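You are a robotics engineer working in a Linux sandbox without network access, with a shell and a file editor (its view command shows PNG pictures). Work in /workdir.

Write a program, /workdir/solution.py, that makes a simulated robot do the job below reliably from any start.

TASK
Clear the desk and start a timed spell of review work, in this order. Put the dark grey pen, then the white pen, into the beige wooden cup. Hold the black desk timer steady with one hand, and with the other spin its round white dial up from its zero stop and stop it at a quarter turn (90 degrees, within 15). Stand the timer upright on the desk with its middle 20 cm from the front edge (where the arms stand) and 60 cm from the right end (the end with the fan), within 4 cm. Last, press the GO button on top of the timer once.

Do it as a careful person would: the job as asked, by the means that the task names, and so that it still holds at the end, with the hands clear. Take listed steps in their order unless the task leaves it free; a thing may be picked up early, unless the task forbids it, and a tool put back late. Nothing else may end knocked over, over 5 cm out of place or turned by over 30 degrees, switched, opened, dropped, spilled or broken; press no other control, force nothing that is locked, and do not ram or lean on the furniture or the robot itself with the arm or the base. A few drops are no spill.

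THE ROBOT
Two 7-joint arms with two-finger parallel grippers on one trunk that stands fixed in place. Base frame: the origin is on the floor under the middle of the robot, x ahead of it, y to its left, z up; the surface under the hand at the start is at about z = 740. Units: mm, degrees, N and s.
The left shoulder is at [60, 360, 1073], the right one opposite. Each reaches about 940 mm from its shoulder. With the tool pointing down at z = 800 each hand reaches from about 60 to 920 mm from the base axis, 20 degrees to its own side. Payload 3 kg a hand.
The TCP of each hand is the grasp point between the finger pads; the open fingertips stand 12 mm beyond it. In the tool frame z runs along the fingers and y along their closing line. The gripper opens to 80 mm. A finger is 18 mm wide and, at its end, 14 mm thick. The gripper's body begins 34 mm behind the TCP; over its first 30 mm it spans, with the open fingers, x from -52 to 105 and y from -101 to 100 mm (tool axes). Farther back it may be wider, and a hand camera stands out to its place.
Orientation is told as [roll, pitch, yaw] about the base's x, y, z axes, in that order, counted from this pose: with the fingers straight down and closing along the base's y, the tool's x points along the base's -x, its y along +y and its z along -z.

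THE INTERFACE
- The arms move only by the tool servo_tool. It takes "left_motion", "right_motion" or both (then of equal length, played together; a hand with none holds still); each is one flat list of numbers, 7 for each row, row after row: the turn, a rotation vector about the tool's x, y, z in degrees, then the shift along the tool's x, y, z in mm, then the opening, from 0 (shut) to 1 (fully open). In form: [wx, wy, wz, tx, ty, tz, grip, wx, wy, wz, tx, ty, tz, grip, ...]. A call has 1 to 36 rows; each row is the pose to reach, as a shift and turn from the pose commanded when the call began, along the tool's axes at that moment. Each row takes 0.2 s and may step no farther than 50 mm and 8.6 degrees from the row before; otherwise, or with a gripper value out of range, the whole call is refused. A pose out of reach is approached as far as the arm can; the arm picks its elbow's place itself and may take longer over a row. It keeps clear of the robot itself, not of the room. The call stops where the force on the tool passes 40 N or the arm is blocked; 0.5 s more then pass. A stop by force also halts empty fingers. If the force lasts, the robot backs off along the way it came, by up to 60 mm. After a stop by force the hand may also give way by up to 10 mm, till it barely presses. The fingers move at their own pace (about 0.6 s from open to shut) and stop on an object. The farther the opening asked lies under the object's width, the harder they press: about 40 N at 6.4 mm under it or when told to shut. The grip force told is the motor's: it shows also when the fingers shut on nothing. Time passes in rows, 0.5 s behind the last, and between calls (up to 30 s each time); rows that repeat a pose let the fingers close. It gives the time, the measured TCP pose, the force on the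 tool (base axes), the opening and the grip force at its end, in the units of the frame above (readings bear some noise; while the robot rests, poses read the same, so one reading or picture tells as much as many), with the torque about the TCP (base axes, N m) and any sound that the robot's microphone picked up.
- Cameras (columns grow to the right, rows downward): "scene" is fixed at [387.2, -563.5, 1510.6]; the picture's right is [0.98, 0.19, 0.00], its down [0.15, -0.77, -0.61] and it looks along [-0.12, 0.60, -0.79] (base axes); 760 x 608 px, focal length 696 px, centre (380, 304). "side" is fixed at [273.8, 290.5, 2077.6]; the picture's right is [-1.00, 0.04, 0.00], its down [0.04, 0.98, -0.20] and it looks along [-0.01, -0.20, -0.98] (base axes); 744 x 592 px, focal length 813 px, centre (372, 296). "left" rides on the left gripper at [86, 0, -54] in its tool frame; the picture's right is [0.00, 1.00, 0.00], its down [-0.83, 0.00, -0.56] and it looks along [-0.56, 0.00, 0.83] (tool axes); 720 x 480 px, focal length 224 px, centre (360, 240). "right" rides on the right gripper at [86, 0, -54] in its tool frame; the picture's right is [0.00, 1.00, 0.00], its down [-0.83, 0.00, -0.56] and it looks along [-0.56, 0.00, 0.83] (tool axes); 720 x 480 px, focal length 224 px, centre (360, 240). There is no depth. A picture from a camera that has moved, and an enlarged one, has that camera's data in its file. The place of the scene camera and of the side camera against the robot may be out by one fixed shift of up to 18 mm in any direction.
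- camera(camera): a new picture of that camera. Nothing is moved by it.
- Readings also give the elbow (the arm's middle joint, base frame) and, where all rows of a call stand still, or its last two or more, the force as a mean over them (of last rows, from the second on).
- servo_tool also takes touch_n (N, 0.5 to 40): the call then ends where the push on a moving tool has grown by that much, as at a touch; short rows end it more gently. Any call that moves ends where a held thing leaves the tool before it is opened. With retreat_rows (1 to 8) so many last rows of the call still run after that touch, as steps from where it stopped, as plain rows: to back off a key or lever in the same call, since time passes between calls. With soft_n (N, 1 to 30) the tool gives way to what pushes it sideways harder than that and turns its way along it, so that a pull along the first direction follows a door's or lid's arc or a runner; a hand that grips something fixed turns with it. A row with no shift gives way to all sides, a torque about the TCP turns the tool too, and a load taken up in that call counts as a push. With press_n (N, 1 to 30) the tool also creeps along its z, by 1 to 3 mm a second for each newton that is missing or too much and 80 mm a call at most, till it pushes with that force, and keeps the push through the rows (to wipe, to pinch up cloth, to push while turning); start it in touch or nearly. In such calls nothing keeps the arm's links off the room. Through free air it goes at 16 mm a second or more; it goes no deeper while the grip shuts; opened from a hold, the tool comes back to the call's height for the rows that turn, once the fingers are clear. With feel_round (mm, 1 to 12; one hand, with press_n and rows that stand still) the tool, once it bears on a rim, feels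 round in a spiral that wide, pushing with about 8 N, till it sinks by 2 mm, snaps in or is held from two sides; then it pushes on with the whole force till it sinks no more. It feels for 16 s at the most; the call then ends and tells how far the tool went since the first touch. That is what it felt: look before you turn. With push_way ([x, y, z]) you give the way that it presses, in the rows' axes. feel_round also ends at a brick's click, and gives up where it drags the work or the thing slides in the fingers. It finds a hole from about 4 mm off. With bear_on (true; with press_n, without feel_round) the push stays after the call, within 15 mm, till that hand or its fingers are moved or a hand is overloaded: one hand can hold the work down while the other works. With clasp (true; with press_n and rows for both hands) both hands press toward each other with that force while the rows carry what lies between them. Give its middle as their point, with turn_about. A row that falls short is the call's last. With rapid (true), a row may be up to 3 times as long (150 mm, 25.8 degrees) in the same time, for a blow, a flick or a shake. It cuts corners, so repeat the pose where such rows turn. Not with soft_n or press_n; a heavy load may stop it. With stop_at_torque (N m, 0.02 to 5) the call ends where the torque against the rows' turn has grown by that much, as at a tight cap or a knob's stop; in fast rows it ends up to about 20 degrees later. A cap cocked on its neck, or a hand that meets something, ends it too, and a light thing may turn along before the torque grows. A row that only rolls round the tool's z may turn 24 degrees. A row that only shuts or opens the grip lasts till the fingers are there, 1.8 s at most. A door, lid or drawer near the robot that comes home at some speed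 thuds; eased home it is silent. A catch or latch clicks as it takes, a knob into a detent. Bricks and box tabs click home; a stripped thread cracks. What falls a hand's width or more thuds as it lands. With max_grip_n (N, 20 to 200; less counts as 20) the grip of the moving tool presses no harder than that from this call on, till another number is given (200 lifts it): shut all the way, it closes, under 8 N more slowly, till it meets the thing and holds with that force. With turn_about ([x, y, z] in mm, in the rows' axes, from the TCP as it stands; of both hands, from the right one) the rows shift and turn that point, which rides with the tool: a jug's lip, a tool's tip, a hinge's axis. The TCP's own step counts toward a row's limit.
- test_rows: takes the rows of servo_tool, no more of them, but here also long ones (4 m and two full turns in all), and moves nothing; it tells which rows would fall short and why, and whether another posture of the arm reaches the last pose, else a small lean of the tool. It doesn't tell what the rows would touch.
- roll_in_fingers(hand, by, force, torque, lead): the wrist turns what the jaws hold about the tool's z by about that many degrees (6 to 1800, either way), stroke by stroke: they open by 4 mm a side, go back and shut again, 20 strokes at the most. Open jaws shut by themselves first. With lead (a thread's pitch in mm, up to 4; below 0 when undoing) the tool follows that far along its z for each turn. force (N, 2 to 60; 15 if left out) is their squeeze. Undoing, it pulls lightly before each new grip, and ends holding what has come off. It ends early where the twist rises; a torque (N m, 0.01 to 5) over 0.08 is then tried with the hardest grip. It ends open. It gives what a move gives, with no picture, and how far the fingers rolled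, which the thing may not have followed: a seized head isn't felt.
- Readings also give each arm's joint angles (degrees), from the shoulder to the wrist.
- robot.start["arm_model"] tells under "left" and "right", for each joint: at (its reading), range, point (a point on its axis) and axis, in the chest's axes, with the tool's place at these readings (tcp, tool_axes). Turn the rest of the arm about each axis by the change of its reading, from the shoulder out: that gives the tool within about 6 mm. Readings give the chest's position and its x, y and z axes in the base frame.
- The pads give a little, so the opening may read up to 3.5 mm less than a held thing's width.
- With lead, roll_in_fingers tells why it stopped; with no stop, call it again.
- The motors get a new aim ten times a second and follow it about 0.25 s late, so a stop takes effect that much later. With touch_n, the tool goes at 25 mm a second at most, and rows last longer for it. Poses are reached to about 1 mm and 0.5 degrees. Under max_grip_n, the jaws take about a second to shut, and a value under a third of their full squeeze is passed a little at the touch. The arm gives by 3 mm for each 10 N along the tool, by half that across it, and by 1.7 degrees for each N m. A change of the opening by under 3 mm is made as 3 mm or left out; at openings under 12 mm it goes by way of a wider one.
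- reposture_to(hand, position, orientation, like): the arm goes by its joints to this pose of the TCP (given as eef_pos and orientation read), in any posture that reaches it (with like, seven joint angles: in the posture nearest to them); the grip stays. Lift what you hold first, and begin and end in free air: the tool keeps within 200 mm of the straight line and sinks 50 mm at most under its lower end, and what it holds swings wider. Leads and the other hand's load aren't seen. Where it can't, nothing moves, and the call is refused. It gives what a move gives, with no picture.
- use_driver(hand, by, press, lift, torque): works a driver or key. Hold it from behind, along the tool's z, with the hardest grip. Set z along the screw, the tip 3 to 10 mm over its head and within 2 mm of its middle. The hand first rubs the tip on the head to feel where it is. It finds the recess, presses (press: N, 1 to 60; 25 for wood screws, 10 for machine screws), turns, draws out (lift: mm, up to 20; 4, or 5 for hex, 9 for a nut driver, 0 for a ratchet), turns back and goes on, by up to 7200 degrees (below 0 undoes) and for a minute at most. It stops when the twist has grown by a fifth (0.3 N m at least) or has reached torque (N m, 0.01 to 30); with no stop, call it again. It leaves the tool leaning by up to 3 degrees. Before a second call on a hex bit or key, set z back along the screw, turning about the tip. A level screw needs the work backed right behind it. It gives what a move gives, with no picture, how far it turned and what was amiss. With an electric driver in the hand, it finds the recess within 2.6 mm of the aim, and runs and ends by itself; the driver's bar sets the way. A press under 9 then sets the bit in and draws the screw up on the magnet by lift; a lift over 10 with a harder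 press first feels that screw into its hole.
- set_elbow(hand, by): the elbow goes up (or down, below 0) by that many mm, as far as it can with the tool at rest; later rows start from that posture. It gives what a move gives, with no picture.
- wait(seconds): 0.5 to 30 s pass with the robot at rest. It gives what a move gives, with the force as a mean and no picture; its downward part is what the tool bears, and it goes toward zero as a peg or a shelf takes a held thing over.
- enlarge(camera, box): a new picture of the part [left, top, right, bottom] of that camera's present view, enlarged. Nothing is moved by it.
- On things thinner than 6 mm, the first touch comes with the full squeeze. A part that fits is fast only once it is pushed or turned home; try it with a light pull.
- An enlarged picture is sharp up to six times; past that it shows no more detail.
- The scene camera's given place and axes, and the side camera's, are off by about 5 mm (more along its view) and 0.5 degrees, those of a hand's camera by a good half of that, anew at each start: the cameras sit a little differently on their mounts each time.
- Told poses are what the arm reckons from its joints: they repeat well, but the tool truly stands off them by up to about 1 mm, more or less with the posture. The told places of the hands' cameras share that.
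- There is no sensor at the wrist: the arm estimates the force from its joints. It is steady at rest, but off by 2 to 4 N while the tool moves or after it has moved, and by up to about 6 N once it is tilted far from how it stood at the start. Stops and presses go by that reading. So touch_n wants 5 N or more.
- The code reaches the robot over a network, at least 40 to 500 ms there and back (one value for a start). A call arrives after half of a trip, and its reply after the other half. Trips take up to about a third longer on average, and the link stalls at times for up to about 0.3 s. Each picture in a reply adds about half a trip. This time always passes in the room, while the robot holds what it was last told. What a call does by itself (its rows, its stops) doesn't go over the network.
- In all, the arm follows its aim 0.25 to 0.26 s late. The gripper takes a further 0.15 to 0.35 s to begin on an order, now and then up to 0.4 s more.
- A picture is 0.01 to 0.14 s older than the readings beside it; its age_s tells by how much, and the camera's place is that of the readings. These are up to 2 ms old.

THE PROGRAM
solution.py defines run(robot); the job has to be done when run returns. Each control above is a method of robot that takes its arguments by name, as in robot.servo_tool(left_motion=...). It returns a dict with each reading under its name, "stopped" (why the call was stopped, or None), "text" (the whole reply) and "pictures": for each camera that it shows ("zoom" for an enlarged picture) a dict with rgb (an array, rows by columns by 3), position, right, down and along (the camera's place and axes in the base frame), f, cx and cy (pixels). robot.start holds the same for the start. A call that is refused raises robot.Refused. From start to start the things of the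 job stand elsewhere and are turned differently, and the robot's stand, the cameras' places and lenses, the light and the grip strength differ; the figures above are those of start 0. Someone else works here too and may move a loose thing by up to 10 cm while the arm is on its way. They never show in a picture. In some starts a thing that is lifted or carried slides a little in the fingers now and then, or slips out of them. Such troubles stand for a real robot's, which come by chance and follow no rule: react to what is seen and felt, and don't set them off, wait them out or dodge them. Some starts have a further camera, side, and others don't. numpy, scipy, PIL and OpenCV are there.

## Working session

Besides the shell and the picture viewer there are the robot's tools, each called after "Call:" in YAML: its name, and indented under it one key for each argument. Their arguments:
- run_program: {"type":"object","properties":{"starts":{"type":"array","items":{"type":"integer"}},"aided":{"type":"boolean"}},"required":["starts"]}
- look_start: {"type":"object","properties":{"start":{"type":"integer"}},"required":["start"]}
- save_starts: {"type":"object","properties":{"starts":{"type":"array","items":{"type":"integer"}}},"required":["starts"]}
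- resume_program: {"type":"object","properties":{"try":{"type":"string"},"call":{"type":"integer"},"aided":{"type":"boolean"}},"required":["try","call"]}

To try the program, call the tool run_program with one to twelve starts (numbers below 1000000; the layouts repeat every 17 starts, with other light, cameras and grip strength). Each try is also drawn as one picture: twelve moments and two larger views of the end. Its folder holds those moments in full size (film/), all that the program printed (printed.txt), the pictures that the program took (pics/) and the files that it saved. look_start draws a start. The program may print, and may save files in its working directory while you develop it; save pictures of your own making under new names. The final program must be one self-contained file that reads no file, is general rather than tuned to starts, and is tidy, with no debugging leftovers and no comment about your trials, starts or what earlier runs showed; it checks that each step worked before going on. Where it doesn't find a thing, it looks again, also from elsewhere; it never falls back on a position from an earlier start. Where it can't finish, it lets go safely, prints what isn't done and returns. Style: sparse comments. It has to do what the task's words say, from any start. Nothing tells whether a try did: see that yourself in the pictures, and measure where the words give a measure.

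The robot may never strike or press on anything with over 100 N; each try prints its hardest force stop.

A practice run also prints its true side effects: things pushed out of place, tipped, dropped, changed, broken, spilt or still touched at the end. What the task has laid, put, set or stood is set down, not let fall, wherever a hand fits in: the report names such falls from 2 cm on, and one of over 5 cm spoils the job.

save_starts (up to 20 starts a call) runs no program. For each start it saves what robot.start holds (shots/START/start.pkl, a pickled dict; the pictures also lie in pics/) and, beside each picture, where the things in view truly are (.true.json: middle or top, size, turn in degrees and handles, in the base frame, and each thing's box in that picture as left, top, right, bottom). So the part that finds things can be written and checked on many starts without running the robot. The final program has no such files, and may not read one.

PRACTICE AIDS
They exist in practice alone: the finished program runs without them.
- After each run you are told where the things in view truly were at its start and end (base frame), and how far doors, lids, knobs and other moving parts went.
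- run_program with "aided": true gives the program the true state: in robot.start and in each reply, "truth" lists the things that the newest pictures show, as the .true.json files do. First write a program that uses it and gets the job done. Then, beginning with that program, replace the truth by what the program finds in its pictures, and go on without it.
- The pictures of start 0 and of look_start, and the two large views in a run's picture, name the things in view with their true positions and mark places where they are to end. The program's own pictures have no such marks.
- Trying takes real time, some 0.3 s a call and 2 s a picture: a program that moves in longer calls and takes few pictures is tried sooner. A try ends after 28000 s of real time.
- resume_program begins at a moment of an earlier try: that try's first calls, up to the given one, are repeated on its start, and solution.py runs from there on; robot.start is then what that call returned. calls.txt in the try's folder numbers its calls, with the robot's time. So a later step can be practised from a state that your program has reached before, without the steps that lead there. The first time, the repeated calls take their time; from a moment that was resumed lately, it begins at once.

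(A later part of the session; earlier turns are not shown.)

View /workdir/runs/046_start406/film.png

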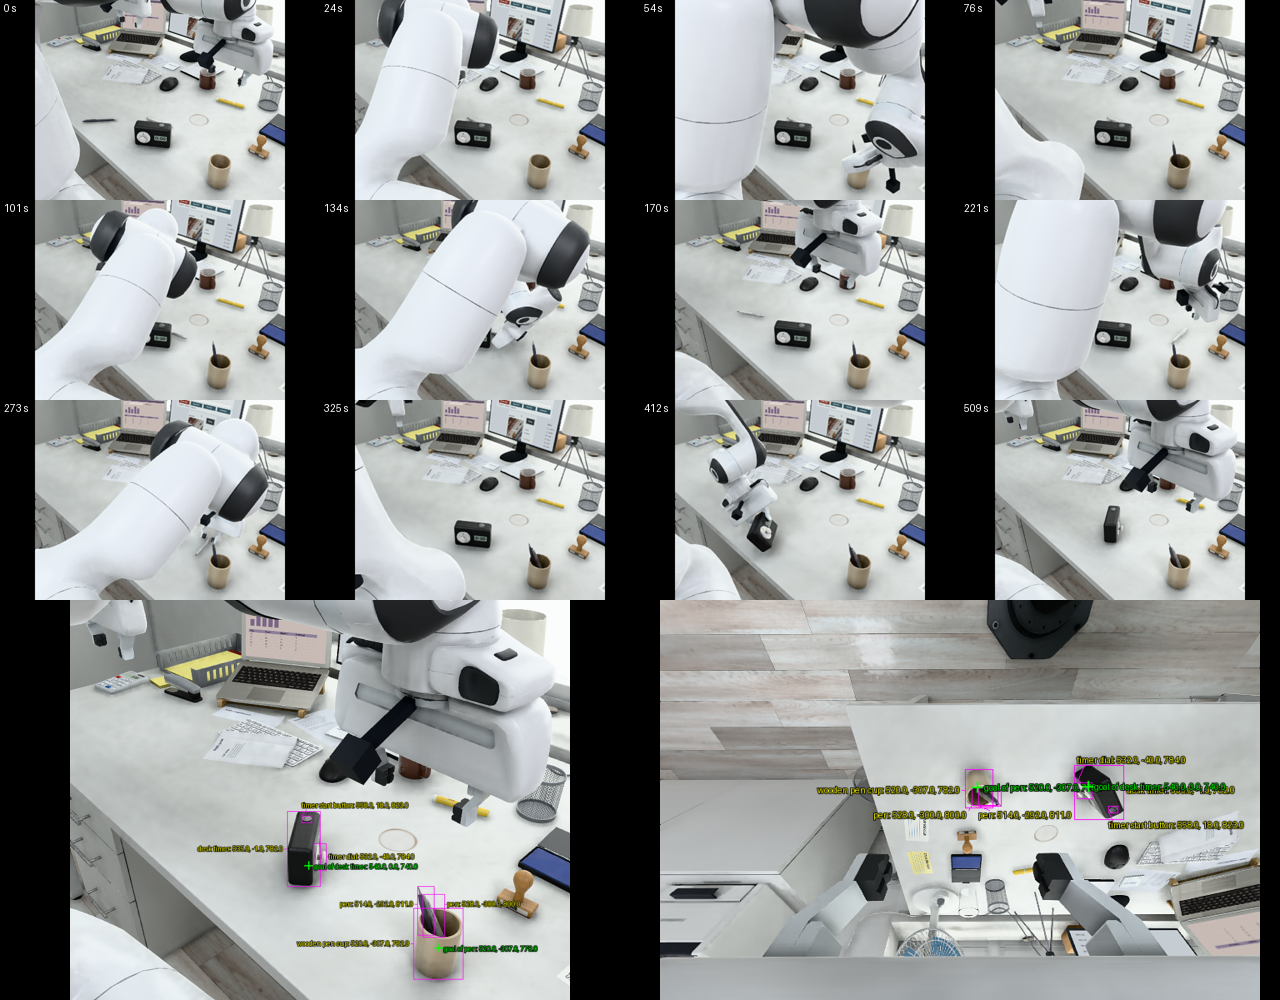

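Call:
run_program:
  starts: [412,413,414,415,416,417,418,419,420,421,422,423]
  aided: false

```text
start 412: the program ran to its end; ended at 376 s after 183 calls; force stops 0; side effects: none; picture: runs/047_start412/film.png
truly, at the start (base frame, mm): pen middle [401.0, 390.0, 744.0], turned 96.0 degrees; wooden pen cup middle [468.0, -346.0, 782.0], turned -132.0 degrees; pen middle [384.0, -97.0, 745.0], turned 148.0 degrees; desk timer middle [540.0, -24.0, 782.0], turned -107.0 degrees; timer dial middle [522.0, 11.0, 784.0], turned to 0.0 degrees (shut 0.0, open 300.0); desk front strip top [420.0, 200.0, 740.0], turned -90.0 degrees; timer start button middle [531.0, -53.0, 823.0], slid to -0.0 (shut 0.0, open 2.0); rubber stamp middle [670.0, -430.0, 779.0], turned -85.0 degrees; note sheet middle [702.0, 319.0, 749.0], its own corners [[685.0, 211.0, 743.0], [802.0, 276.0, 752.0], [719.0, 427.0, 752.0], [602.0, 361.0, 741.0]], 100% lying open; booklet middle [693.0, 332.0, 747.0], its own corners [[689.0, 206.0, 743.0], [696.0, 210.0, 745.0], [584.0, 388.0, 740.0], [578.0, 384.0, 740.0]], 52% lying open; right arrow key middle [724.0, 210.0, 746.0], slid to -0.0 (shut 0.0, open 1.0); up arrow key middle [741.0, 233.0, 747.0], slid to -0.0 (shut 0.0, open 1.0); right shift key middle [743.0, 212.0, 747.0], slid to -0.0 (shut 0.0, open 1.0); quote key middle [759.0, 244.0, 748.0], slid to -0.0 (shut 0.0, open 1.0); enter key middle [762.0, 218.0, 748.0], slid to -0.0 (shut 0.0, open 1.0); letter f key middle [747.0, 377.0, 748.0], slid to -0.0 (shut 0.0, open 1.0)
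truly, at the end (base frame, mm): pen middle [460.0, -352.0, 804.0], turned -128.0 degrees; wooden pen cup middle [468.0, -346.0, 782.0], turned -132.0 degrees; pen middle [472.0, -357.0, 800.0], turned -134.0 degrees; desk timer middle [491.0, -102.0, 782.0], turned 39.0 degrees; timer dial middle [487.0, -142.0, 784.0], turned to 89.3 degrees (shut 0.0, open 300.0); desk front strip top [420.0, 200.0, 740.0], turned -90.0 degrees; timer start button middle [515.0, -84.0, 823.0], slid to -0.0 (shut 0.0, open 2.0)
truly, parts that move: timer dial turns from 0 (shut) to 300 (open) degrees: 0 at the start, 0 to 89.4 on the way, 89.3 at the end; timer start button slides from 0 (shut) to 2 (open) mm: -0 at the start, -0 to 1.3 on the way, -0 at the end; right arrow key slides from 0 (shut) to 1 (open) mm: -0 at the start, -0 to -0 on the way, -0 at the end; up arrow key slides from 0 (shut) to 1 (open) mm: -0 at the start, -0 to -0 on the way, -0 at the end; right shift key slides from 0 (shut) to 1 (open) mm: -0 at the start, -0 to -0 on the way, -0 at the end; quote key slides from 0 (shut) to 1 (open) mm: -0 at the start, -0 to -0 on the way, -0 at the end; enter key slides from 0 (shut) to 1 (open) mm: -0 at the start, -0 to -0 on the way, -0 at the end; letter f key slides from 0 (shut) to 1 (open) mm: -0 at the start, -0 to -0 on the way, -0 at the end
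Setback: it slipped out of the fingers.
Setback: the timer is not where it was.
Done.

start 413: the program ran to its end; ended at 249 s after 125 calls; force stops 0; side effects: none; picture: runs/047_start413/film.png
truly, at the start (base frame, mm): pen middle [547.0, 253.0, 744.0], turned 109.0 degrees; wooden pen cup middle [446.0, -281.0, 782.0], turned -171.0 degrees; pen middle [385.0, 31.0, 745.0], turned -139.0 degrees; desk timer middle [509.0, 81.0, 782.0], turned -43.0 degrees; timer dial middle [469.0, 79.0, 784.0], turned to 0.0 degrees (shut 0.0, open 300.0); desk front strip top [420.0, 250.0, 740.0], turned -90.0 degrees; timer start button middle [531.0, 61.0, 823.0], slid to -0.0 (shut 0.0, open 2.0); rubber stamp middle [670.0, -380.0, 779.0], turned -85.0 degrees; right arrow key middle [724.0, 260.0, 746.0], slid to -0.0 (shut 0.0, open 1.0); note sheet middle [702.0, 369.0, 749.0], its own corners [[685.0, 261.0, 743.0], [802.0, 326.0, 752.0], [719.0, 477.0, 752.0], [602.0, 411.0, 741.0]], 100% lying open; booklet middle [693.0, 382.0, 747.0], its own corners [[689.0, 256.0, 743.0], [696.0, 260.0, 745.0], [584.0, 438.0, 740.0], [578.0, 434.0, 740.0]], 52% lying open; up arrow key middle [741.0, 283.0, 747.0], slid to -0.0 (shut 0.0, open 1.0); right shift key middle [743.0, 262.0, 747.0], slid to -0.0 (shut 0.0, open 1.0)
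truly, at the end (base frame, mm): pen middle [443.0, -290.0, 804.0], turned -124.0 degrees; wooden pen cup middle [446.0, -281.0, 782.0], turned -171.0 degrees; pen middle [430.0, -285.0, 804.0], turned -101.0 degrees; desk timer middle [491.0, -47.0, 782.0], turned 40.0 degrees; timer dial middle [488.0, -87.0, 784.0], turned to 88.4 degrees (shut 0.0, open 300.0); desk front strip top [420.0, 250.0, 740.0], turned -90.0 degrees; timer start button middle [514.0, -28.0, 823.0], slid to -0.0 (shut 0.0, open 2.0)
truly, parts that move: timer dial turns from 0 (shut) to 300 (open) degrees: 0 at the start, 0 to 88.4 on the way, 88.4 at the end; timer start button slides from 0 (shut) to 2 (open) mm: -0 at the start, -0 to 1.3 on the way, -0 at the end; right arrow key slides from 0 (shut) to 1 (open) mm: -0 at the start, -0 to -0 on the way, -0 at the end; up arrow key slides from 0 (shut) to 1 (open) mm: -0 at the start, -0 to -0 on the way, -0 at the end; right shift key slides from 0 (shut) to 1 (open) mm: -0 at the start, -0 to -0 on the way, -0 at the end; quote key slides from 0 (shut) to 1 (open) mm: -0 at the start, -0 to -0 on the way, -0 at the end; enter key slides from 0 (shut) to 1 (open) mm: -0 at the start, -0 to -0 on the way, -0 at the end; left bracket key slides from 0 (shut) to 1 (open) mm: -0 at the start, -0 to -0 on the way, -0 at the end
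Done.

start 414: the program ran to its end; ended at 376 s after 197 calls; force stops 0; side effects: none; picture: runs/047_start414/film.png
truly, at the start (base frame, mm): pen middle [406.0, 200.0, 744.0], turned 152.0 degrees; wooden pen cup middle [458.0, -176.0, 782.0], turned -90.0 degrees; pen middle [337.0, -337.0, 745.0], turned -52.0 degrees; desk timer middle [519.0, -61.0, 782.0], turned 83.0 degrees; timer dial middle [544.0, -92.0, 784.0], turned to 0.0 degrees (shut 0.0, open 300.0); desk front strip top [420.0, 250.0, 740.0], turned -90.0 degrees; timer start button middle [522.0, -31.0, 823.0], slid to -0.0 (shut 0.0, open 2.0); rubber stamp middle [670.0, -380.0, 779.0], turned -85.0 degrees; index card middle [640.0, -540.0, 740.0], turned -6.0 degrees; left mouse button middle [805.0, 160.0, 771.0], slid to -0.0 (shut 0.0, open 1.0); computer mouse middle [775.0, 156.0, 758.0], turned -77.0 degrees; right mouse button middle [810.0, 139.0, 763.0], slid to -0.0 (shut 0.0, open 1.0); scroll wheel middle [813.0, 148.0, 762.0], turned to 0.0 degrees (shut 0.0, open 360.0); right arrow key middle [724.0, 260.0, 746.0], slid to -0.0 (shut 0.0, open 1.0); right shift key middle [743.0, 261.0, 747.0], slid to -0.0 (shut 0.0, open 1.0); down arrow key middle [722.0, 281.0, 746.0], slid to -0.0 (shut 0.0, open 1.0)
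truly, at the end (base frame, mm): pen middle [460.0, -192.0, 810.0], turned 96.0 degrees; wooden pen cup middle [458.0, -176.0, 782.0], turned -90.0 degrees; pen middle [451.0, -175.0, 799.0], turned -152.0 degrees; desk timer middle [489.0, -49.0, 782.0], turned 10.0 degrees; timer dial middle [466.0, -81.0, 784.0], turned to 89.4 degrees (shut 0.0, open 300.0); desk front strip top [420.0, 250.0, 740.0], turned -90.0 degrees; timer start button middle [518.0, -44.0, 823.0], slid to -0.0 (shut 0.0, open 2.0); rubber stamp middle [670.0, -380.0, 779.0], turned -85.0 degrees
truly, parts that move: timer dial turns from 0 (shut) to 300 (open) degrees: 0 at the start, 0 to 89.4 on the way, 89.4 at the end; timer start button slides from 0 (shut) to 2 (open) mm: -0 at the start, -0 to 1.2 on the way, -0 at the end; left mouse button slides from 0 (shut) to 1 (open) mm: -0 at the start, -0 to -0 on the way, -0 at the end; right mouse button slides from 0 (shut) to 1 (open) mm: -0 at the start, -0 to -0 on the way, -0 at the end; scroll wheel turns from 0 (shut) to 360 (open) degrees: 0 at the start, 0 to 0 on the way, 0 at the end; right arrow key slides from 0 (shut) to 1 (open) mm: -0 at the start, -0 to -0 on the way, -0 at the end; right shift key slides from 0 (shut) to 1 (open) mm: -0 at the start, -0 to -0 on the way, -0 at the end; down arrow key slides from 0 (shut) to 1 (open) mm: -0 at the start, -0 to -0 on the way, -0 at the end
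Setback: there is no way into the cup.
Done.

start 415: the program ran to its end; ended at 288 s after 144 calls; force stops 0; side effects: none; picture: runs/047_start415/film.png
truly, at the start (base frame, mm): pen middle [428.0, 318.0, 744.0], turned 88.0 degrees; wooden pen cup middle [538.0, -280.0, 782.0], turned -3.0 degrees; pen middle [383.0, -307.0, 745.0], turned -94.0 degrees; desk timer middle [515.0, -76.0, 782.0], turned -20.0 degrees; timer dial middle [479.0, -93.0, 784.0], turned to 0.0 degrees (shut 0.0, open 300.0); desk front strip top [420.0, 250.0, 740.0], turned -90.0 degrees; timer start button middle [543.0, -86.0, 823.0], slid to -0.0 (shut 0.0, open 2.0); rubber stamp middle [670.0, -380.0, 779.0], turned -85.0 degrees; right arrow key middle [724.0, 260.0, 746.0], slid to -0.0 (shut 0.0, open 1.0); computer mouse middle [775.0, 156.0, 758.0], turned -77.0 degrees; down arrow key middle [722.0, 281.0, 746.0], slid to -0.0 (shut 0.0, open 1.0); left mouse button middle [805.0, 160.0, 771.0], slid to -0.0 (shut 0.0, open 1.0); right shift key middle [743.0, 261.0, 747.0], slid to -0.0 (shut 0.0, open 1.0); up arrow key middle [741.0, 283.0, 747.0], slid to -0.0 (shut 0.0, open 1.0); right mouse button middle [810.0, 139.0, 763.0], slid to -0.0 (shut 0.0, open 1.0); enter key middle [762.0, 268.0, 748.0], slid to -0.0 (shut 0.0, open 1.0)
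truly, at the end (base frame, mm): pen middle [527.0, -292.0, 810.0], turned 60.0 degrees; wooden pen cup middle [538.0, -280.0, 782.0], turned -3.0 degrees; pen middle [538.0, -294.0, 806.0], turned 22.0 degrees; desk timer middle [492.0, -47.0, 782.0], turned 39.0 degrees; timer dial middle [487.0, -87.0, 784.0], turned to 89.1 degrees (shut 0.0, open 300.0); desk front strip top [420.0, 250.0, 740.0], turned -90.0 degrees; timer start button middle [515.0, -28.0, 823.0], slid to -0.0 (shut 0.0, open 2.0); rubber stamp middle [670.0, -380.0, 779.0], turned -85.0 degrees
truly, parts that move: timer dial turns from 0 (shut) to 300 (open) degrees: 0 at the start, 0 to 89.1 on the way, 89.1 at the end; timer start button slides from 0 (shut) to 2 (open) mm: -0 at the start, -0 to 1.3 on the way, -0 at the end; right arrow key slides from 0 (shut) to 1 (open) mm: -0 at the start, -0 to -0 on the way, -0 at the end; down arrow key slides from 0 (shut) to 1 (open) mm: -0 at the start, -0 to -0 on the way, -0 at the end; left mouse button slides from 0 (shut) to 1 (open) mm: -0 at the start, -0 to -0 on the way, -0 at the end; right shift key slides from 0 (shut) to 1 (open) mm: -0 at the start, -0 to -0 on the way, -0 at the end; up arrow key slides from 0 (shut) to 1 (open) mm: -0 at the start, -0 to -0 on the way, -0 at the end; right mouse button slides from 0 (shut) to 1 (open) mm: -0 at the start, -0 to -0 on the way, -0 at the end
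Setback: the white pen is not where it was.
Done.

start 416: the program ran to its end; ended at 274 s after 138 calls; force stops 0; side effects: none; picture: runs/047_start416/film.png
truly, at the start (base frame, mm): pen middle [418.0, 339.0, 744.0], turned -170.0 degrees; wooden pen cup middle [429.0, -288.0, 782.0], turned -165.0 degrees; pen middle [349.0, 25.0, 745.0], turned 100.0 degrees; desk timer middle [375.0, -127.0, 782.0], turned 80.0 degrees; timer dial middle [398.0, -159.0, 784.0], turned to 0.0 degrees (shut 0.0, open 300.0); desk front strip top [370.0, 250.0, 740.0], turned -90.0 degrees; timer start button middle [380.0, -97.0, 823.0], slid to -0.0 (shut 0.0, open 2.0); left mouse button middle [755.0, 160.0, 771.0], slid to -0.0 (shut 0.0, open 1.0); computer mouse middle [725.0, 156.0, 758.0], turned -77.0 degrees; scroll wheel middle [763.0, 148.0, 762.0], turned to 0.0 degrees (shut 0.0, open 360.0); right mouse button middle [760.0, 139.0, 763.0], slid to -0.0 (shut 0.0, open 1.0); right arrow key middle [674.0, 260.0, 746.0], slid to -0.0 (shut 0.0, open 1.0); right shift key middle [693.0, 262.0, 747.0], slid to -0.0 (shut 0.0, open 1.0); enter key middle [712.0, 268.0, 748.0], slid to -0.0 (shut 0.0, open 1.0); hash key middle [731.0, 263.0, 749.0], slid to -0.0 (shut 0.0, open 1.0); up arrow key middle [691.0, 283.0, 747.0], slid to -0.0 (shut 0.0, open 1.0)
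truly, at the end (base frame, mm): pen middle [422.0, -303.0, 811.0], turned 48.0 degrees; wooden pen cup middle [429.0, -288.0, 782.0], turned -165.0 degrees; pen middle [423.0, -290.0, 799.0], turned -137.0 degrees; desk timer middle [441.0, -50.0, 782.0], turned 40.0 degrees; timer dial middle [438.0, -89.0, 784.0], turned to 88.7 degrees (shut 0.0, open 300.0); desk front strip top [370.0, 250.0, 740.0], turned -90.0 degrees; timer start button middle [464.0, -31.0, 823.0], slid to -0.0 (shut 0.0, open 2.0); rubber stamp middle [620.0, -380.0, 779.0], turned -85.0 degrees
truly, parts that move: timer dial turns from 0 (shut) to 300 (open) degrees: 0 at the start, 0 to 88.7 on the way, 88.7 at the end; timer start button slides from 0 (shut) to 2 (open) mm: -0 at the start, -0 to 1.2 on the way, -0 at the end; left mouse button slides from 0 (shut) to 1 (open) mm: -0 at the start, -0 to -0 on the way, -0 at the end; scroll wheel turns from 0 (shut) to 360 (open) degrees: 0 at the start, 0 to 0 on the way, 0 at the end; right mouse button slides from 0 (shut) to 1 (open) mm: -0 at the start, -0 to -0 on the way, -0 at the end; right arrow key slides from 0 (shut) to 1 (open) mm: -0 at the start, -0 to -0 on the way, -0 at the end; right shift key slides from 0 (shut) to 1 (open) mm: -0 at the start, -0 to -0 on the way, -0 at the end; enter key slides from 0 (shut) to 1 (open) mm: -0 at the start, -0 to -0 on the way, -0 at the end
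Setback: the dark grey pen is not where it was.
Done.

start 417: the program ran to its end; ended at 226 s after 121 calls; force stops 0; side effects: none; picture: runs/047_start417/film.png
truly, at the start (base frame, mm): pen middle [408.0, 218.0, 744.0], turned 13.0 degrees; wooden pen cup middle [363.0, -58.0, 782.0], turned 114.0 degrees; pen middle [342.0, -226.0, 745.0], turned -121.0 degrees; desk timer middle [438.0, 319.0, 782.0], turned -129.0 degrees; timer dial middle [434.0, 358.0, 784.0], turned to 0.0 degrees (shut 0.0, open 300.0); desk front strip top [420.0, 250.0, 740.0], turned -90.0 degrees; timer start button middle [419.0, 296.0, 823.0], slid to -0.0 (shut 0.0, open 2.0)
truly, at the end (base frame, mm): pen middle [356.0, -42.0, 811.0], turned -63.0 degrees; wooden pen cup middle [363.0, -58.0, 782.0], turned 114.0 degrees; pen middle [350.0, -50.0, 805.0], turned -65.0 degrees; desk timer middle [487.0, -48.0, 782.0], turned 19.0 degrees; timer dial middle [470.0, -84.0, 784.0], turned to 91.7 degrees (shut 0.0, open 300.0); desk front strip top [420.0, 250.0, 740.0], turned -90.0 degrees; timer start button middle [515.0, -38.0, 823.0], slid to -0.0 (shut 0.0, open 2.0)
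truly, parts that move: timer dial turns from 0 (shut) to 300 (open) degrees: 0 at the start, 0 to 91.8 on the way, 91.7 at the end; timer start button slides from 0 (shut) to 2 (open) mm: -0 at the start, -0 to 1.3 on the way, -0 at the end; right arrow key slides from 0 (shut) to 1 (open) mm: -0 at the start, -0 to -0 on the way, -0 at the end; right shift key slides from 0 (shut) to 1 (open) mm: -0 at the start, -0 to -0 on the way, -0 at the end; up arrow key slides from 0 (shut) to 1 (open) mm: -0 at the start, -0 to -0 on the way, -0 at the end; left mouse button slides from 0 (shut) to 1 (open) mm: -0 at the start, -0 to -0 on the way, -0 at the end; enter key slides from 0 (shut) to 1 (open) mm: -0 at the start, -0 to -0 on the way, -0 at the end; right mouse button slides from 0 (shut) to 1 (open) mm: -0 at the start, -0 to -0 on the way, -0 at the end
Done.

start 418: the program ran to its end; ended at 262 s after 128 calls; force stops 0; side effects: none; picture: runs/047_start418/film.png
truly, at the start (base frame, mm): pen middle [399.0, 495.0, 744.0], turned 14.0 degrees; wooden pen cup middle [348.0, -134.0, 782.0], turned 43.0 degrees; pen middle [424.0, -272.0, 745.0], turned 116.0 degrees; desk timer middle [544.0, 12.0, 782.0], turned -173.0 degrees; timer dial middle [568.0, 43.0, 784.0], turned to 0.0 degrees (shut 0.0, open 300.0); desk front strip top [420.0, 250.0, 740.0], turned -90.0 degrees; timer start button middle [514.0, 8.0, 823.0], slid to -0.0 (shut 0.0, open 2.0); down arrow key middle [722.0, 281.0, 746.0], slid to -0.0 (shut 0.0, open 1.0); right arrow key middle [724.0, 260.0, 746.0], slid to -0.0 (shut 0.0, open 1.0); note sheet middle [702.0, 369.0, 749.0], its own corners [[685.0, 261.0, 743.0], [803.0, 326.0, 752.0],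 [719.0, 477.0, 752.0], [602.0, 411.0, 741.0]], 100% lying open; booklet middle [693.0, 382.0, 747.0], its own corners [[689.0, 256.0, 743.0], [696.0, 260.0, 745.0], [584.0, 438.0, 740.0], [578.0, 434.0, 740.0]], 52% lying open; up arrow key middle [741.0, 283.0, 747.0], slid to -0.0 (shut 0.0, open 1.0); right shift key middle [743.0, 261.0, 747.0], slid to -0.0 (shut 0.0, open 1.0); mouse back button middle [766.0, 179.0, 767.0], slid to -0.0 (shut 0.0, open 1.0); quote key middle [759.0, 294.0, 748.0], slid to -0.0 (shut 0.0, open 1.0); enter key middle [762.0, 268.0, 748.0], slid to -0.0 (shut 0.0, open 1.0)
truly, at the end (base frame, mm): pen middle [341.0, -129.0, 804.0], turned 146.0 degrees; wooden pen cup middle [348.0, -134.0, 782.0], turned 43.0 degrees; pen middle [346.0, -118.0, 804.0], turned -21.0 degrees; desk timer middle [498.0, -51.0, 782.0], turned 0.0 degrees; timer dial middle [470.0, -79.0, 784.0], turned to 87.9 degrees (shut 0.0, open 300.0); desk front strip top [420.0, 250.0, 740.0], turned -90.0 degrees; timer start button middle [528.0, -51.0, 823.0], slid to -0.0 (shut 0.0, open 2.0)
truly, parts that move: timer dial turns from 0 (shut) to 300 (open) degrees: 0 at the start, 0 to 88 on the way, 87.9 at the end; timer start button slides from 0 (shut) to 2 (open) mm: -0 at the start, -0 to 1.3 on the way, -0 at the end; down arrow key slides from 0 (shut) to 1 (open) mm: -0 at the start, -0 to -0 on the way, -0 at the end; right arrow key slides from 0 (shut) to 1 (open) mm: -0 at the start, -0 to -0 on the way, -0 at the end; up arrow key slides from 0 (shut) to 1 (open) mm: -0 at the start, -0 to -0 on the way, -0 at the end; right shift key slides from 0 (shut) to 1 (open) mm: -0 at the start, -0 to -0 on the way, -0 at the end; mouse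 back button slides from 0 (shut) to 1 (open) mm: -0 at the start, -0 to -0 on the way, -0 at the end; quote key slides from 0 (shut) to 1 (open) mm: -0 at the start, -0 to -0 on the way, -0 at the end
Done.

start 419: the program ran to its end; ended at 257 s after 137 calls; force stops 0; side effects: none; picture: runs/047_start419/film.png
truly, at the start (base frame, mm): pen middle [401.0, 333.0, 744.0], turned -133.0 degrees; wooden pen cup middle [357.0, -344.0, 782.0], turned -119.0 degrees; pen middle [325.0, -96.0, 745.0], turned -78.0 degrees; desk timer middle [423.0, 127.0, 782.0], turned 64.0 degrees; timer dial middle [436.0, 89.0, 784.0], turned to 0.0 degrees (shut 0.0, open 300.0); desk front strip top [370.0, 250.0, 740.0], turned -90.0 degrees; timer start button middle [436.0, 154.0, 823.0], slid to -0.0 (shut 0.0, open 2.0); note sheet middle [652.0, 369.0, 749.0], its own corners [[635.0, 261.0, 743.0], [753.0, 326.0, 752.0], [669.0, 477.0, 752.0], [552.0, 411.0, 741.0]], 100% lying open; booklet middle [643.0, 382.0, 747.0], its own corners [[639.0, 256.0, 743.0], [646.0, 260.0, 745.0], [534.0, 438.0, 740.0], [528.0, 434.0, 740.0]], 52% lying open; right arrow key middle [674.0, 260.0, 746.0], slid to -0.0 (shut 0.0, open 1.0); up arrow key middle [691.0, 283.0, 747.0], slid to -0.0 (shut 0.0, open 1.0); right shift key middle [693.0, 261.0, 747.0], slid to -0.0 (shut 0.0, open 1.0); quote key middle [709.0, 294.0, 748.0], slid to -0.0 (shut 0.0, open 1.0); enter key middle [712.0, 268.0, 748.0], slid to -0.0 (shut 0.0, open 1.0); left bracket key middle [728.0, 300.0, 749.0], slid to -0.0 (shut 0.0, open 1.0); right bracket key middle [729.0, 281.0, 749.0], slid to -0.0 (shut 0.0, open 1.0)
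truly, at the end (base frame, mm): pen middle [344.0, -356.0, 812.0], turned 32.0 degrees; wooden pen cup middle [359.0, -346.0, 782.0], turned -121.0 degrees; pen middle [356.0, -339.0, 802.0], turned -47.0 degrees; desk timer middle [440.0, -50.0, 782.0], turned 39.0 degrees; timer dial middle [436.0, -90.0, 784.0], turned to 89.3 degrees (shut 0.0, open 300.0); desk front strip top [370.0, 250.0, 740.0], turned -90.0 degrees; timer start button middle [463.0, -31.0, 823.0], slid to -0.0 (shut 0.0, open 2.0); rubber stamp middle [620.0, -380.0, 779.0], turned -85.0 degrees
truly, parts that move: timer dial turns from 0 (shut) to 300 (open) degrees: 0 at the start, 0 to 89.3 on the way, 89.3 at the end; timer start button slides from 0 (shut) to 2 (open) mm: -0 at the start, -0 to 1.3 on the way, -0 at the end; right arrow key slides from 0 (shut) to 1 (open) mm: -0 at the start, -0 to -0 on the way, -0 at the end; up arrow key slides from 0 (shut) to 1 (open) mm: -0 at the start, -0 to -0 on the way, -0 at the end; right shift key slides from 0 (shut) to 1 (open) mm: -0 at the start, -0 to -0 on the way, -0 at the end; quote key slides from 0 (shut) to 1 (open) mm: -0 at the start, -0 to -0 on the way, -0 at the end; enter key slides from 0 (shut) to 1 (open) mm: -0 at the start, -0 to -0 on the way, -0 at the end; left bracket key slides from 0 (shut) to 1 (open) mm: -0 at the start, -0 to -0 on the way, -0 at the end
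Done.

start 420: the program ran to its end; ended at 278 s after 144 calls; force stops 0; side effects: none; picture: runs/047_start420/film.png
truly, at the start (base frame, mm): pen middle [413.0, 458.0, 744.0], turned -176.0 degrees; wooden pen cup middle [522.0, -168.0, 782.0], turned 90.0 degrees; pen middle [324.0, -32.0, 745.0], turned -68.0 degrees; desk timer middle [487.0, 207.0, 782.0], turned 54.0 degrees; timer dial middle [493.0, 168.0, 784.0], turned to 0.0 degrees (shut 0.0, open 300.0); desk front strip top [420.0, 300.0, 740.0], turned -90.0 degrees; timer start button middle [505.0, 231.0, 823.0], slid to -0.0 (shut 0.0, open 2.0); note sheet middle [702.0, 419.0, 749.0], its own corners [[685.0, 311.0, 743.0], [803.0, 376.0, 752.0], [719.0, 527.0, 752.0], [602.0, 461.0, 741.0]], 100% lying open
truly, at the end (base frame, mm): pen middle [510.0, -176.0, 809.0], turned 44.0 degrees; wooden pen cup middle [522.0, -168.0, 782.0], turned 90.0 degrees; pen middle [522.0, -182.0, 803.0], turned 34.0 degrees; desk timer middle [491.0, 1.0, 782.0], turned 40.0 degrees; timer dial middle [488.0, -39.0, 784.0], turned to 88.5 degrees (shut 0.0, open 300.0); desk front strip top [420.0, 300.0, 740.0], turned -90.0 degrees; timer start button middle [513.0, 20.0, 823.0], slid to -0.0 (shut 0.0, open 2.0)
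truly, parts that move: timer dial turns from 0 (shut) to 300 (open) degrees: 0 at the start, 0 to 88.5 on the way, 88.5 at the end; timer start button slides from 0 (shut) to 2 (open) mm: -0 at the start, -0 to 1.3 on the way, -0 at the end; control key slides from 0 (shut) to 1 (open) mm: -0 at the start, -0 to -0 on the way, -0 at the end; letter z key slides from 0 (shut) to 1 (open) mm: -0 at the start, -0 to -0 on the way, -0 at the end; left shift key slides from 0 (shut) to 1 (open) mm: -0 at the start, -0 to -0 on the way, -0 at the end; letter d key slides from 0 (shut) to 1 (open) mm: -0 at the start, -0 to -0 on the way, -0 at the end; letter f key slides from 0 (shut) to 1 (open) mm: -0 at the start, -0 to -0 on the way, -0 at the end; letter s key slides from 0 (shut) to 1 (open) mm: -0 at the start, -0 to -0 on the way, -0 at the end
Done.

start 421: the program ran to its end; ended at 315 s after 143 calls; force stops 0; side effects: none; picture: runs/047_start421/film.png
truly, at the start (base frame, mm): pen middle [536.0, 389.0, 744.0], turned -74.0 degrees; wooden pen cup middle [400.0, -156.0, 782.0], turned 7.0 degrees; pen middle [405.0, 27.0, 745.0], turned 22.0 degrees; desk timer middle [576.0, 47.0, 782.0], turned -109.0 degrees; timer dial middle [559.0, 82.0, 784.0], turned to 0.0 degrees (shut 0.0, open 300.0); desk front strip top [470.0, 300.0, 740.0], turned -90.0 degrees; timer start button middle [566.0, 19.0, 823.0], slid to -0.0 (shut 0.0, open 2.0); rubber stamp middle [720.0, -330.0, 779.0], turned -85.0 degrees; right arrow key middle [774.0, 310.0, 746.0], slid to -0.0 (shut 0.0, open 1.0); note sheet middle [752.0, 419.0, 749.0], its own corners [[735.0, 311.0, 743.0], [853.0, 376.0, 752.0], [769.0, 526.0, 752.0], [652.0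, 461.0, 741.0]], 100% lying open; booklet middle [743.0, 432.0, 747.0], its own corners [[739.0, 306.0, 743.0], [746.0, 310.0, 745.0], [634.0, 488.0, 740.0], [628.0, 484.0, 740.0]], 52% lying open; up arrow key middle [791.0, 333.0, 747.0], slid to -0.0 (shut 0.0, open 1.0); right shift key middle [793.0, 311.0, 747.0], slid to -0.0 (shut 0.0, open 1.0); mouse back button middle [816.0, 229.0, 767.0], slid to -0.0 (shut 0.0, open 1.0); quote key middle [809.0, 344.0, 748.0], slid to -0.0 (shut 0.0, open 1.0); enter key middle [812.0, 318.0, 748.0], slid to -0.0 (shut 0.0, open 1.0)
truly, at the end (base frame, mm): pen middle [413.0, -168.0, 811.0], turned 153.0 degrees; wooden pen cup middle [400.0, -156.0, 782.0], turned 7.0 degrees; pen middle [393.0, -164.0, 803.0], turned 68.0 degrees; desk timer middle [540.0, 1.0, 782.0], turned 40.0 degrees; timer dial middle [537.0, -39.0, 784.0], turned to 88.7 degrees (shut 0.0, open 300.0); desk front strip top [470.0, 300.0, 740.0], turned -90.0 degrees; timer start button middle [563.0, 20.0, 823.0], slid to -0.0 (shut 0.0, open 2.0)
truly, parts that move: timer dial turns from 0 (shut) to 300 (open) degrees: 0 at the start, 0 to 88.7 on the way, 88.7 at the end; timer start button slides from 0 (shut) to 2 (open) mm: -0 at the start, -0 to 1.2 on the way, -0 at the end; right arrow key slides from 0 (shut) to 1 (open) mm: -0 at the start, -0 to -0 on the way, -0 at the end; up arrow key slides from 0 (shut) to 1 (open) mm: -0 at the start, -0 to -0 on the way, -0 at the end; right shift key slides from 0 (shut) to 1 (open) mm: -0 at the start, -0 to -0 on the way, -0 at the end; mouse back button slides from 0 (shut) to 1 (open) mm: -0 at the start, -0 to -0 on the way, -0 at the end; quote key slides from 0 (shut) to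 1 (open) mm: -0 at the start, -0 to -0 on the way, -0 at the end; enter key slides from 0 (shut) to 1 (open) mm: -0 at the start, -0 to -0 on the way, -0 at the end
Done.

start 422: the program ran to its end; ended at 234 s after 128 calls; force stops 0; side effects: none; picture: runs/047_start422/film.png
truly, at the start (base frame, mm): pen middle [460.0, 408.0, 744.0], turned 172.0 degrees; wooden pen cup middle [281.0, -118.0, 782.0], turned -47.0 degrees; pen middle [376.0, 4.0, 745.0], turned -28.0 degrees; desk timer middle [439.0, 232.0, 782.0], turned -64.0 degrees; timer dial middle [401.0, 245.0, 784.0], turned to 0.0 degrees (shut 0.0, open 300.0); desk front strip top [370.0, 300.0, 740.0], turned -90.0 degrees; timer start button middle [452.0, 205.0, 823.0], slid to -0.0 (shut 0.0, open 2.0); booklet middle [643.0, 432.0, 747.0], its own corners [[639.0, 306.0, 743.0], [646.0, 310.0, 745.0], [534.0, 488.0, 740.0], [528.0, 484.0, 740.0]], 52% lying open; note sheet middle [652.0, 419.0, 749.0], its own corners [[635.0, 311.0, 743.0], [752.0, 376.0, 752.0], [669.0, 527.0, 752.0], [552.0, 461.0, 741.0]], 100% lying open
truly, at the end (base frame, mm): pen middle [266.0, -109.0, 812.0], turned -36.0 degrees; wooden pen cup middle [281.0, -118.0, 782.0], turned -47.0 degrees; pen middle [273.0, -122.0, 800.0], turned 159.0 degrees; desk timer middle [439.0, -2.0, 782.0], turned 20.0 degrees; timer dial middle [422.0, -38.0, 784.0], turned to 89.1 degrees (shut 0.0, open 300.0); desk front strip top [370.0, 300.0, 740.0], turned -90.0 degrees; timer start button middle [467.0, 8.0, 823.0], slid to -0.0 (shut 0.0, open 2.0); rubber stamp middle [620.0, -330.0, 779.0], turned -85.0 degrees
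truly, parts that move: timer dial turns from 0 (shut) to 300 (open) degrees: 0 at the start, 0 to 89.1 on the way, 89.1 at the end; timer start button slides from 0 (shut) to 2 (open) mm: -0 at the start, -0 to 1.3 on the way, -0 at the end; right arrow key slides from 0 (shut) to 1 (open) mm: -0 at the start, -0 to -0 on the way, -0 at the end; up arrow key slides from 0 (shut) to 1 (open) mm: -0 at the start, -0 to -0 on the way, -0 at the end; right shift key slides from 0 (shut) to 1 (open) mm: -0 at the start, -0 to -0 on the way, -0 at the end; quote key slides from 0 (shut) to 1 (open) mm: -0 at the start, -0 to -0 on the way, -0 at the end; control key slides from 0 (shut) to 1 (open) mm: -0 at the start, -0 to -0 on the way, -0 at the end; letter s key slides from 0 (shut) to 1 (open) mm: -0 at the start, -0 to -0 on the way, -0 at the end
Done.

start 423: the program ran to its end; ended at 364 s after 171 calls; force stops 0; side effects: none; picture: runs/047_start423/film.png
truly, at the start (base frame, mm): pen middle [433.0, 192.0, 744.0], turned 141.0 degrees; wooden pen cup middle [520.0, -307.0, 782.0], turned 102.0 degrees; pen middle [591.0, 23.0, 745.0], turned -75.0 degrees; desk timer middle [497.0, -47.0, 782.0], turned -53.0 degrees; timer dial middle [458.0, -42.0, 784.0], turned to 0.0 degrees (shut 0.0, open 300.0); desk front strip top [470.0, 300.0, 740.0], turned -90.0 degrees; timer start button middle [515.0, -71.0, 823.0], slid to -0.0 (shut 0.0, open 2.0); rubber stamp middle [720.0, -330.0, 779.0], turned -85.0 degrees; index card middle [690.0, -490.0, 740.0], turned -6.0 degrees; ink pad middle [854.0, -330.0, 746.0], turned -90.0 degrees
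truly, at the end (base frame, mm): pen middle [524.0, -291.0, 810.0], turned -98.0 degrees; wooden pen cup middle [520.0, -307.0, 782.0], turned 102.0 degrees; pen middle [514.0, -292.0, 806.0], turned -101.0 degrees; desk timer middle [536.0, 0.0, 782.0], turned 40.0 degrees; timer dial middle [533.0, -39.0, 784.0], turned to 91.3 degrees (shut 0.0, open 300.0); desk front strip top [470.0, 300.0, 740.0], turned -90.0 degrees; timer start button middle [559.0, 19.0, 823.0], slid to -0.0 (shut 0.0, open 2.0)
truly, parts that move: timer dial turns from 0 (shut) to 300 (open) degrees: 0 at the start, 0 to 91.3 on the way, 91.3 at the end; timer start button slides from 0 (shut) to 2 (open) mm: -0 at the start, -0 to 1.3 on the way, -0 at the end; right arrow key slides from 0 (shut) to 1 (open) mm: -0 at the start, -0 to -0 on the way, -0 at the end; right shift key slides from 0 (shut) to 1 (open) mm: -0 at the start, -0 to -0 on the way, -0 at the end; up arrow key slides from 0 (shut) to 1 (open) mm: -0 at the start, -0 to -0 on the way, -0 at the end; enter key slides from 0 (shut) to 1 (open) mm: -0 at the start, -0 to -0 on the way, -0 at the end; quote key slides from 0 (shut) to 1 (open) mm: -0 at the start, -0 to -0 on the way, -0 at the end; left mouse button slides from 0 (shut) to 1 (open) mm: -0 at the start, -0 to -0 on the way, -0 at the end
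Setback: it slipped out of the fingers.
Setback: it slipped out of the fingers.
Done.
```

```bash
cd /workdir; cmp solution.py dev/final_v3.py && echo same; wc -l solution.py; python3 -m py_compile solution.py && echo compiles; grep -n "open(\|pickle\|truth\|imwrite\|\.save(" solution.py; grep -n "#" solution.py | head -60; ls runs | tail -26; ls runs/047_start414
```

```text
same
1437 solution.py
compiles
20:BLUR = 1.5  # by which a pen seen nearly end-on looks longer
24:# The timer's frame: origin under its middle, x toward the display's end, the face toward -y, z up.
31:# Grips on the timer: x, z, lean and the camera's side. The usual ones leave room at the dial for the other hand.
40:# Places of the left and the right hand for a look over the whole desk.
54:# ---------------------------------------------------------------- geometry
171:# ---------------------------------------------------------------- arms
351:# ---------------------------------------------------------------- sight
593:        # The second, narrower search tells the pen from its shadow.
715:# ---------------------------------------------------------------- the job
870:    # ------------------------------------------------------------ looking over the desk
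919:    # ------------------------------------------------------------ pens
971:            # The pen will lean away from the hand, so either hand should be able to come the same way next.
1003:            # The fingertips have caught on the desk.
1089:        # Till it is seen, the pen counts as an upright obstacle.
1131:    # ------------------------------------------------------------ timer
1392:    # ------------------------------------------------------------ setbacks
045_start307
045_start309
046_start400
046_start401
046_start402
046_start403
046_start404
046_start405
046_start406
046_start407
046_start408
046_start409
046_start410
046_start411
047_start412
047_start413
047_start414
047_start415
047_start416
047_start417
047_start418
047_start419
047_start420
047_start421
047_start422
047_start423
calls.txt
film
film.png
pics
printed.txt
solution.py
```

```bash
cd /workdir; for d in runs/046_* runs/047_*; do echo "== $d"; cat $d/printed.txt | cut -c1-160 | tail -8; done
```

```text
== runs/046_start400
Done.
== runs/046_start401
Setback: it slipped out of the fingers.
Setback: it slipped out of the fingers.
Done.
== runs/046_start402
Setback: it slipped out of the fingers.
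Done.
== runs/046_start403
Done.
== runs/046_start404
Setback: it slipped out of the fingers.
Done.
== runs/046_start405
Setback: the white pen is not where it was.
Done.
== runs/046_start406
Setback: the white pen is not where it was.
Setback: it slipped out of the fingers.
Setback: it slipped out of the fingers.
Done.
== runs/046_start407
Done.
== runs/046_start408
Done.
== runs/046_start409
Setback: the white pen is not where it was.
Done.
== runs/046_start410
Done.
== runs/046_start411
Done.
== runs/047_start412
Setback: it slipped out of the fingers.
Setback: the timer is not where it was.
Done.
== runs/047_start413
Done.
== runs/047_start414
Setback: there is no way into the cup.
Done.
== runs/047_start415
Setback: the white pen is not where it was.
Done.
== runs/047_start416
Setback: the dark grey pen is not where it was.
Done.
== runs/047_start417
Done.
== runs/047_start418
Done.
== runs/047_start419
Done.
== runs/047_start420
Done.
== runs/047_start421
Done.
== runs/047_start422
Done.
== runs/047_start423
Setback: it slipped out of the fingers.
Setback: it slipped out of the fingers.
Done.
```

View /workdir/runs/047_start414/film.png

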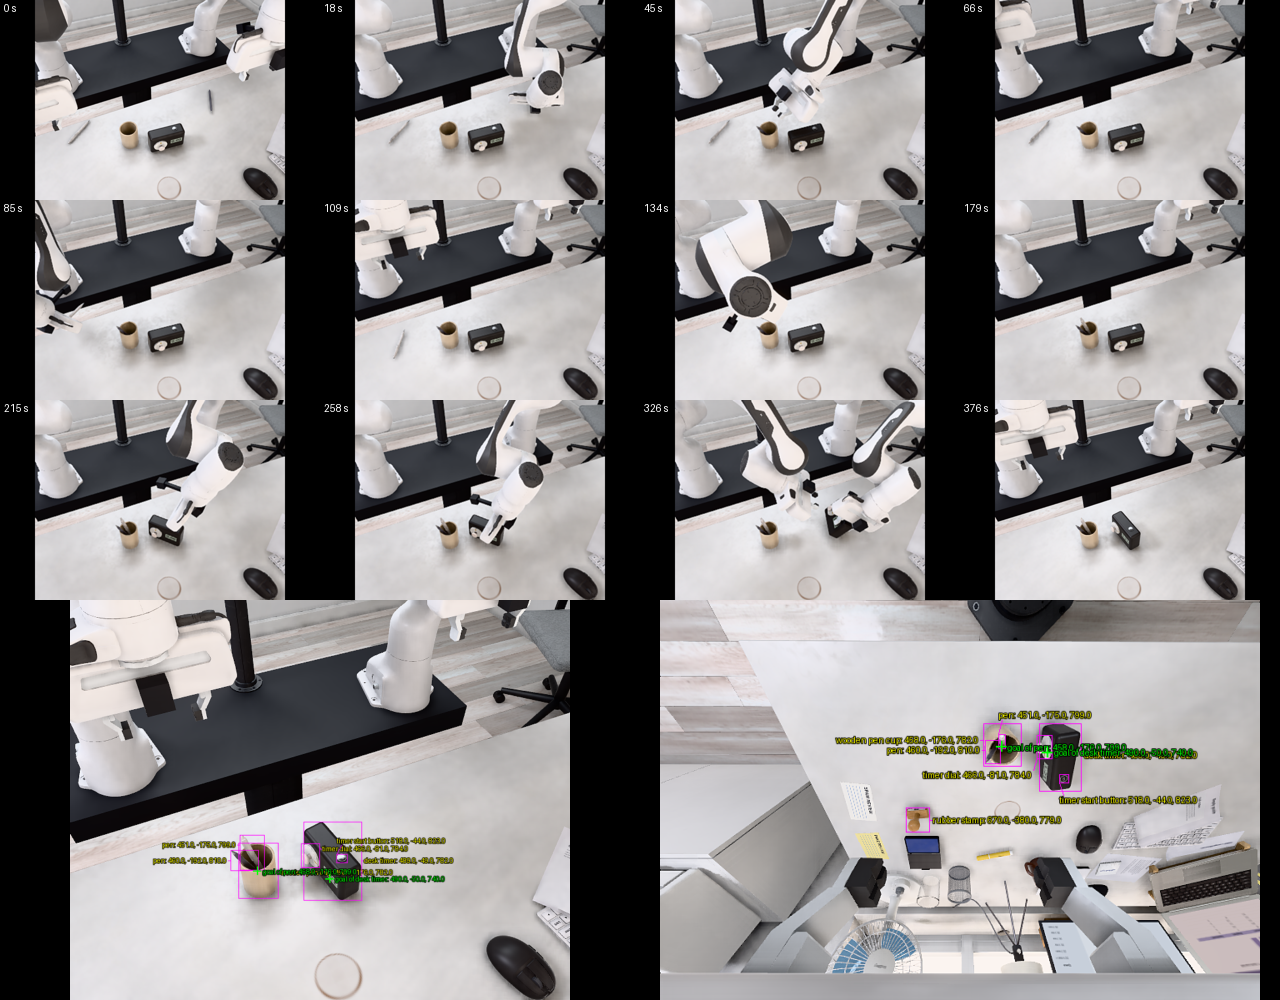

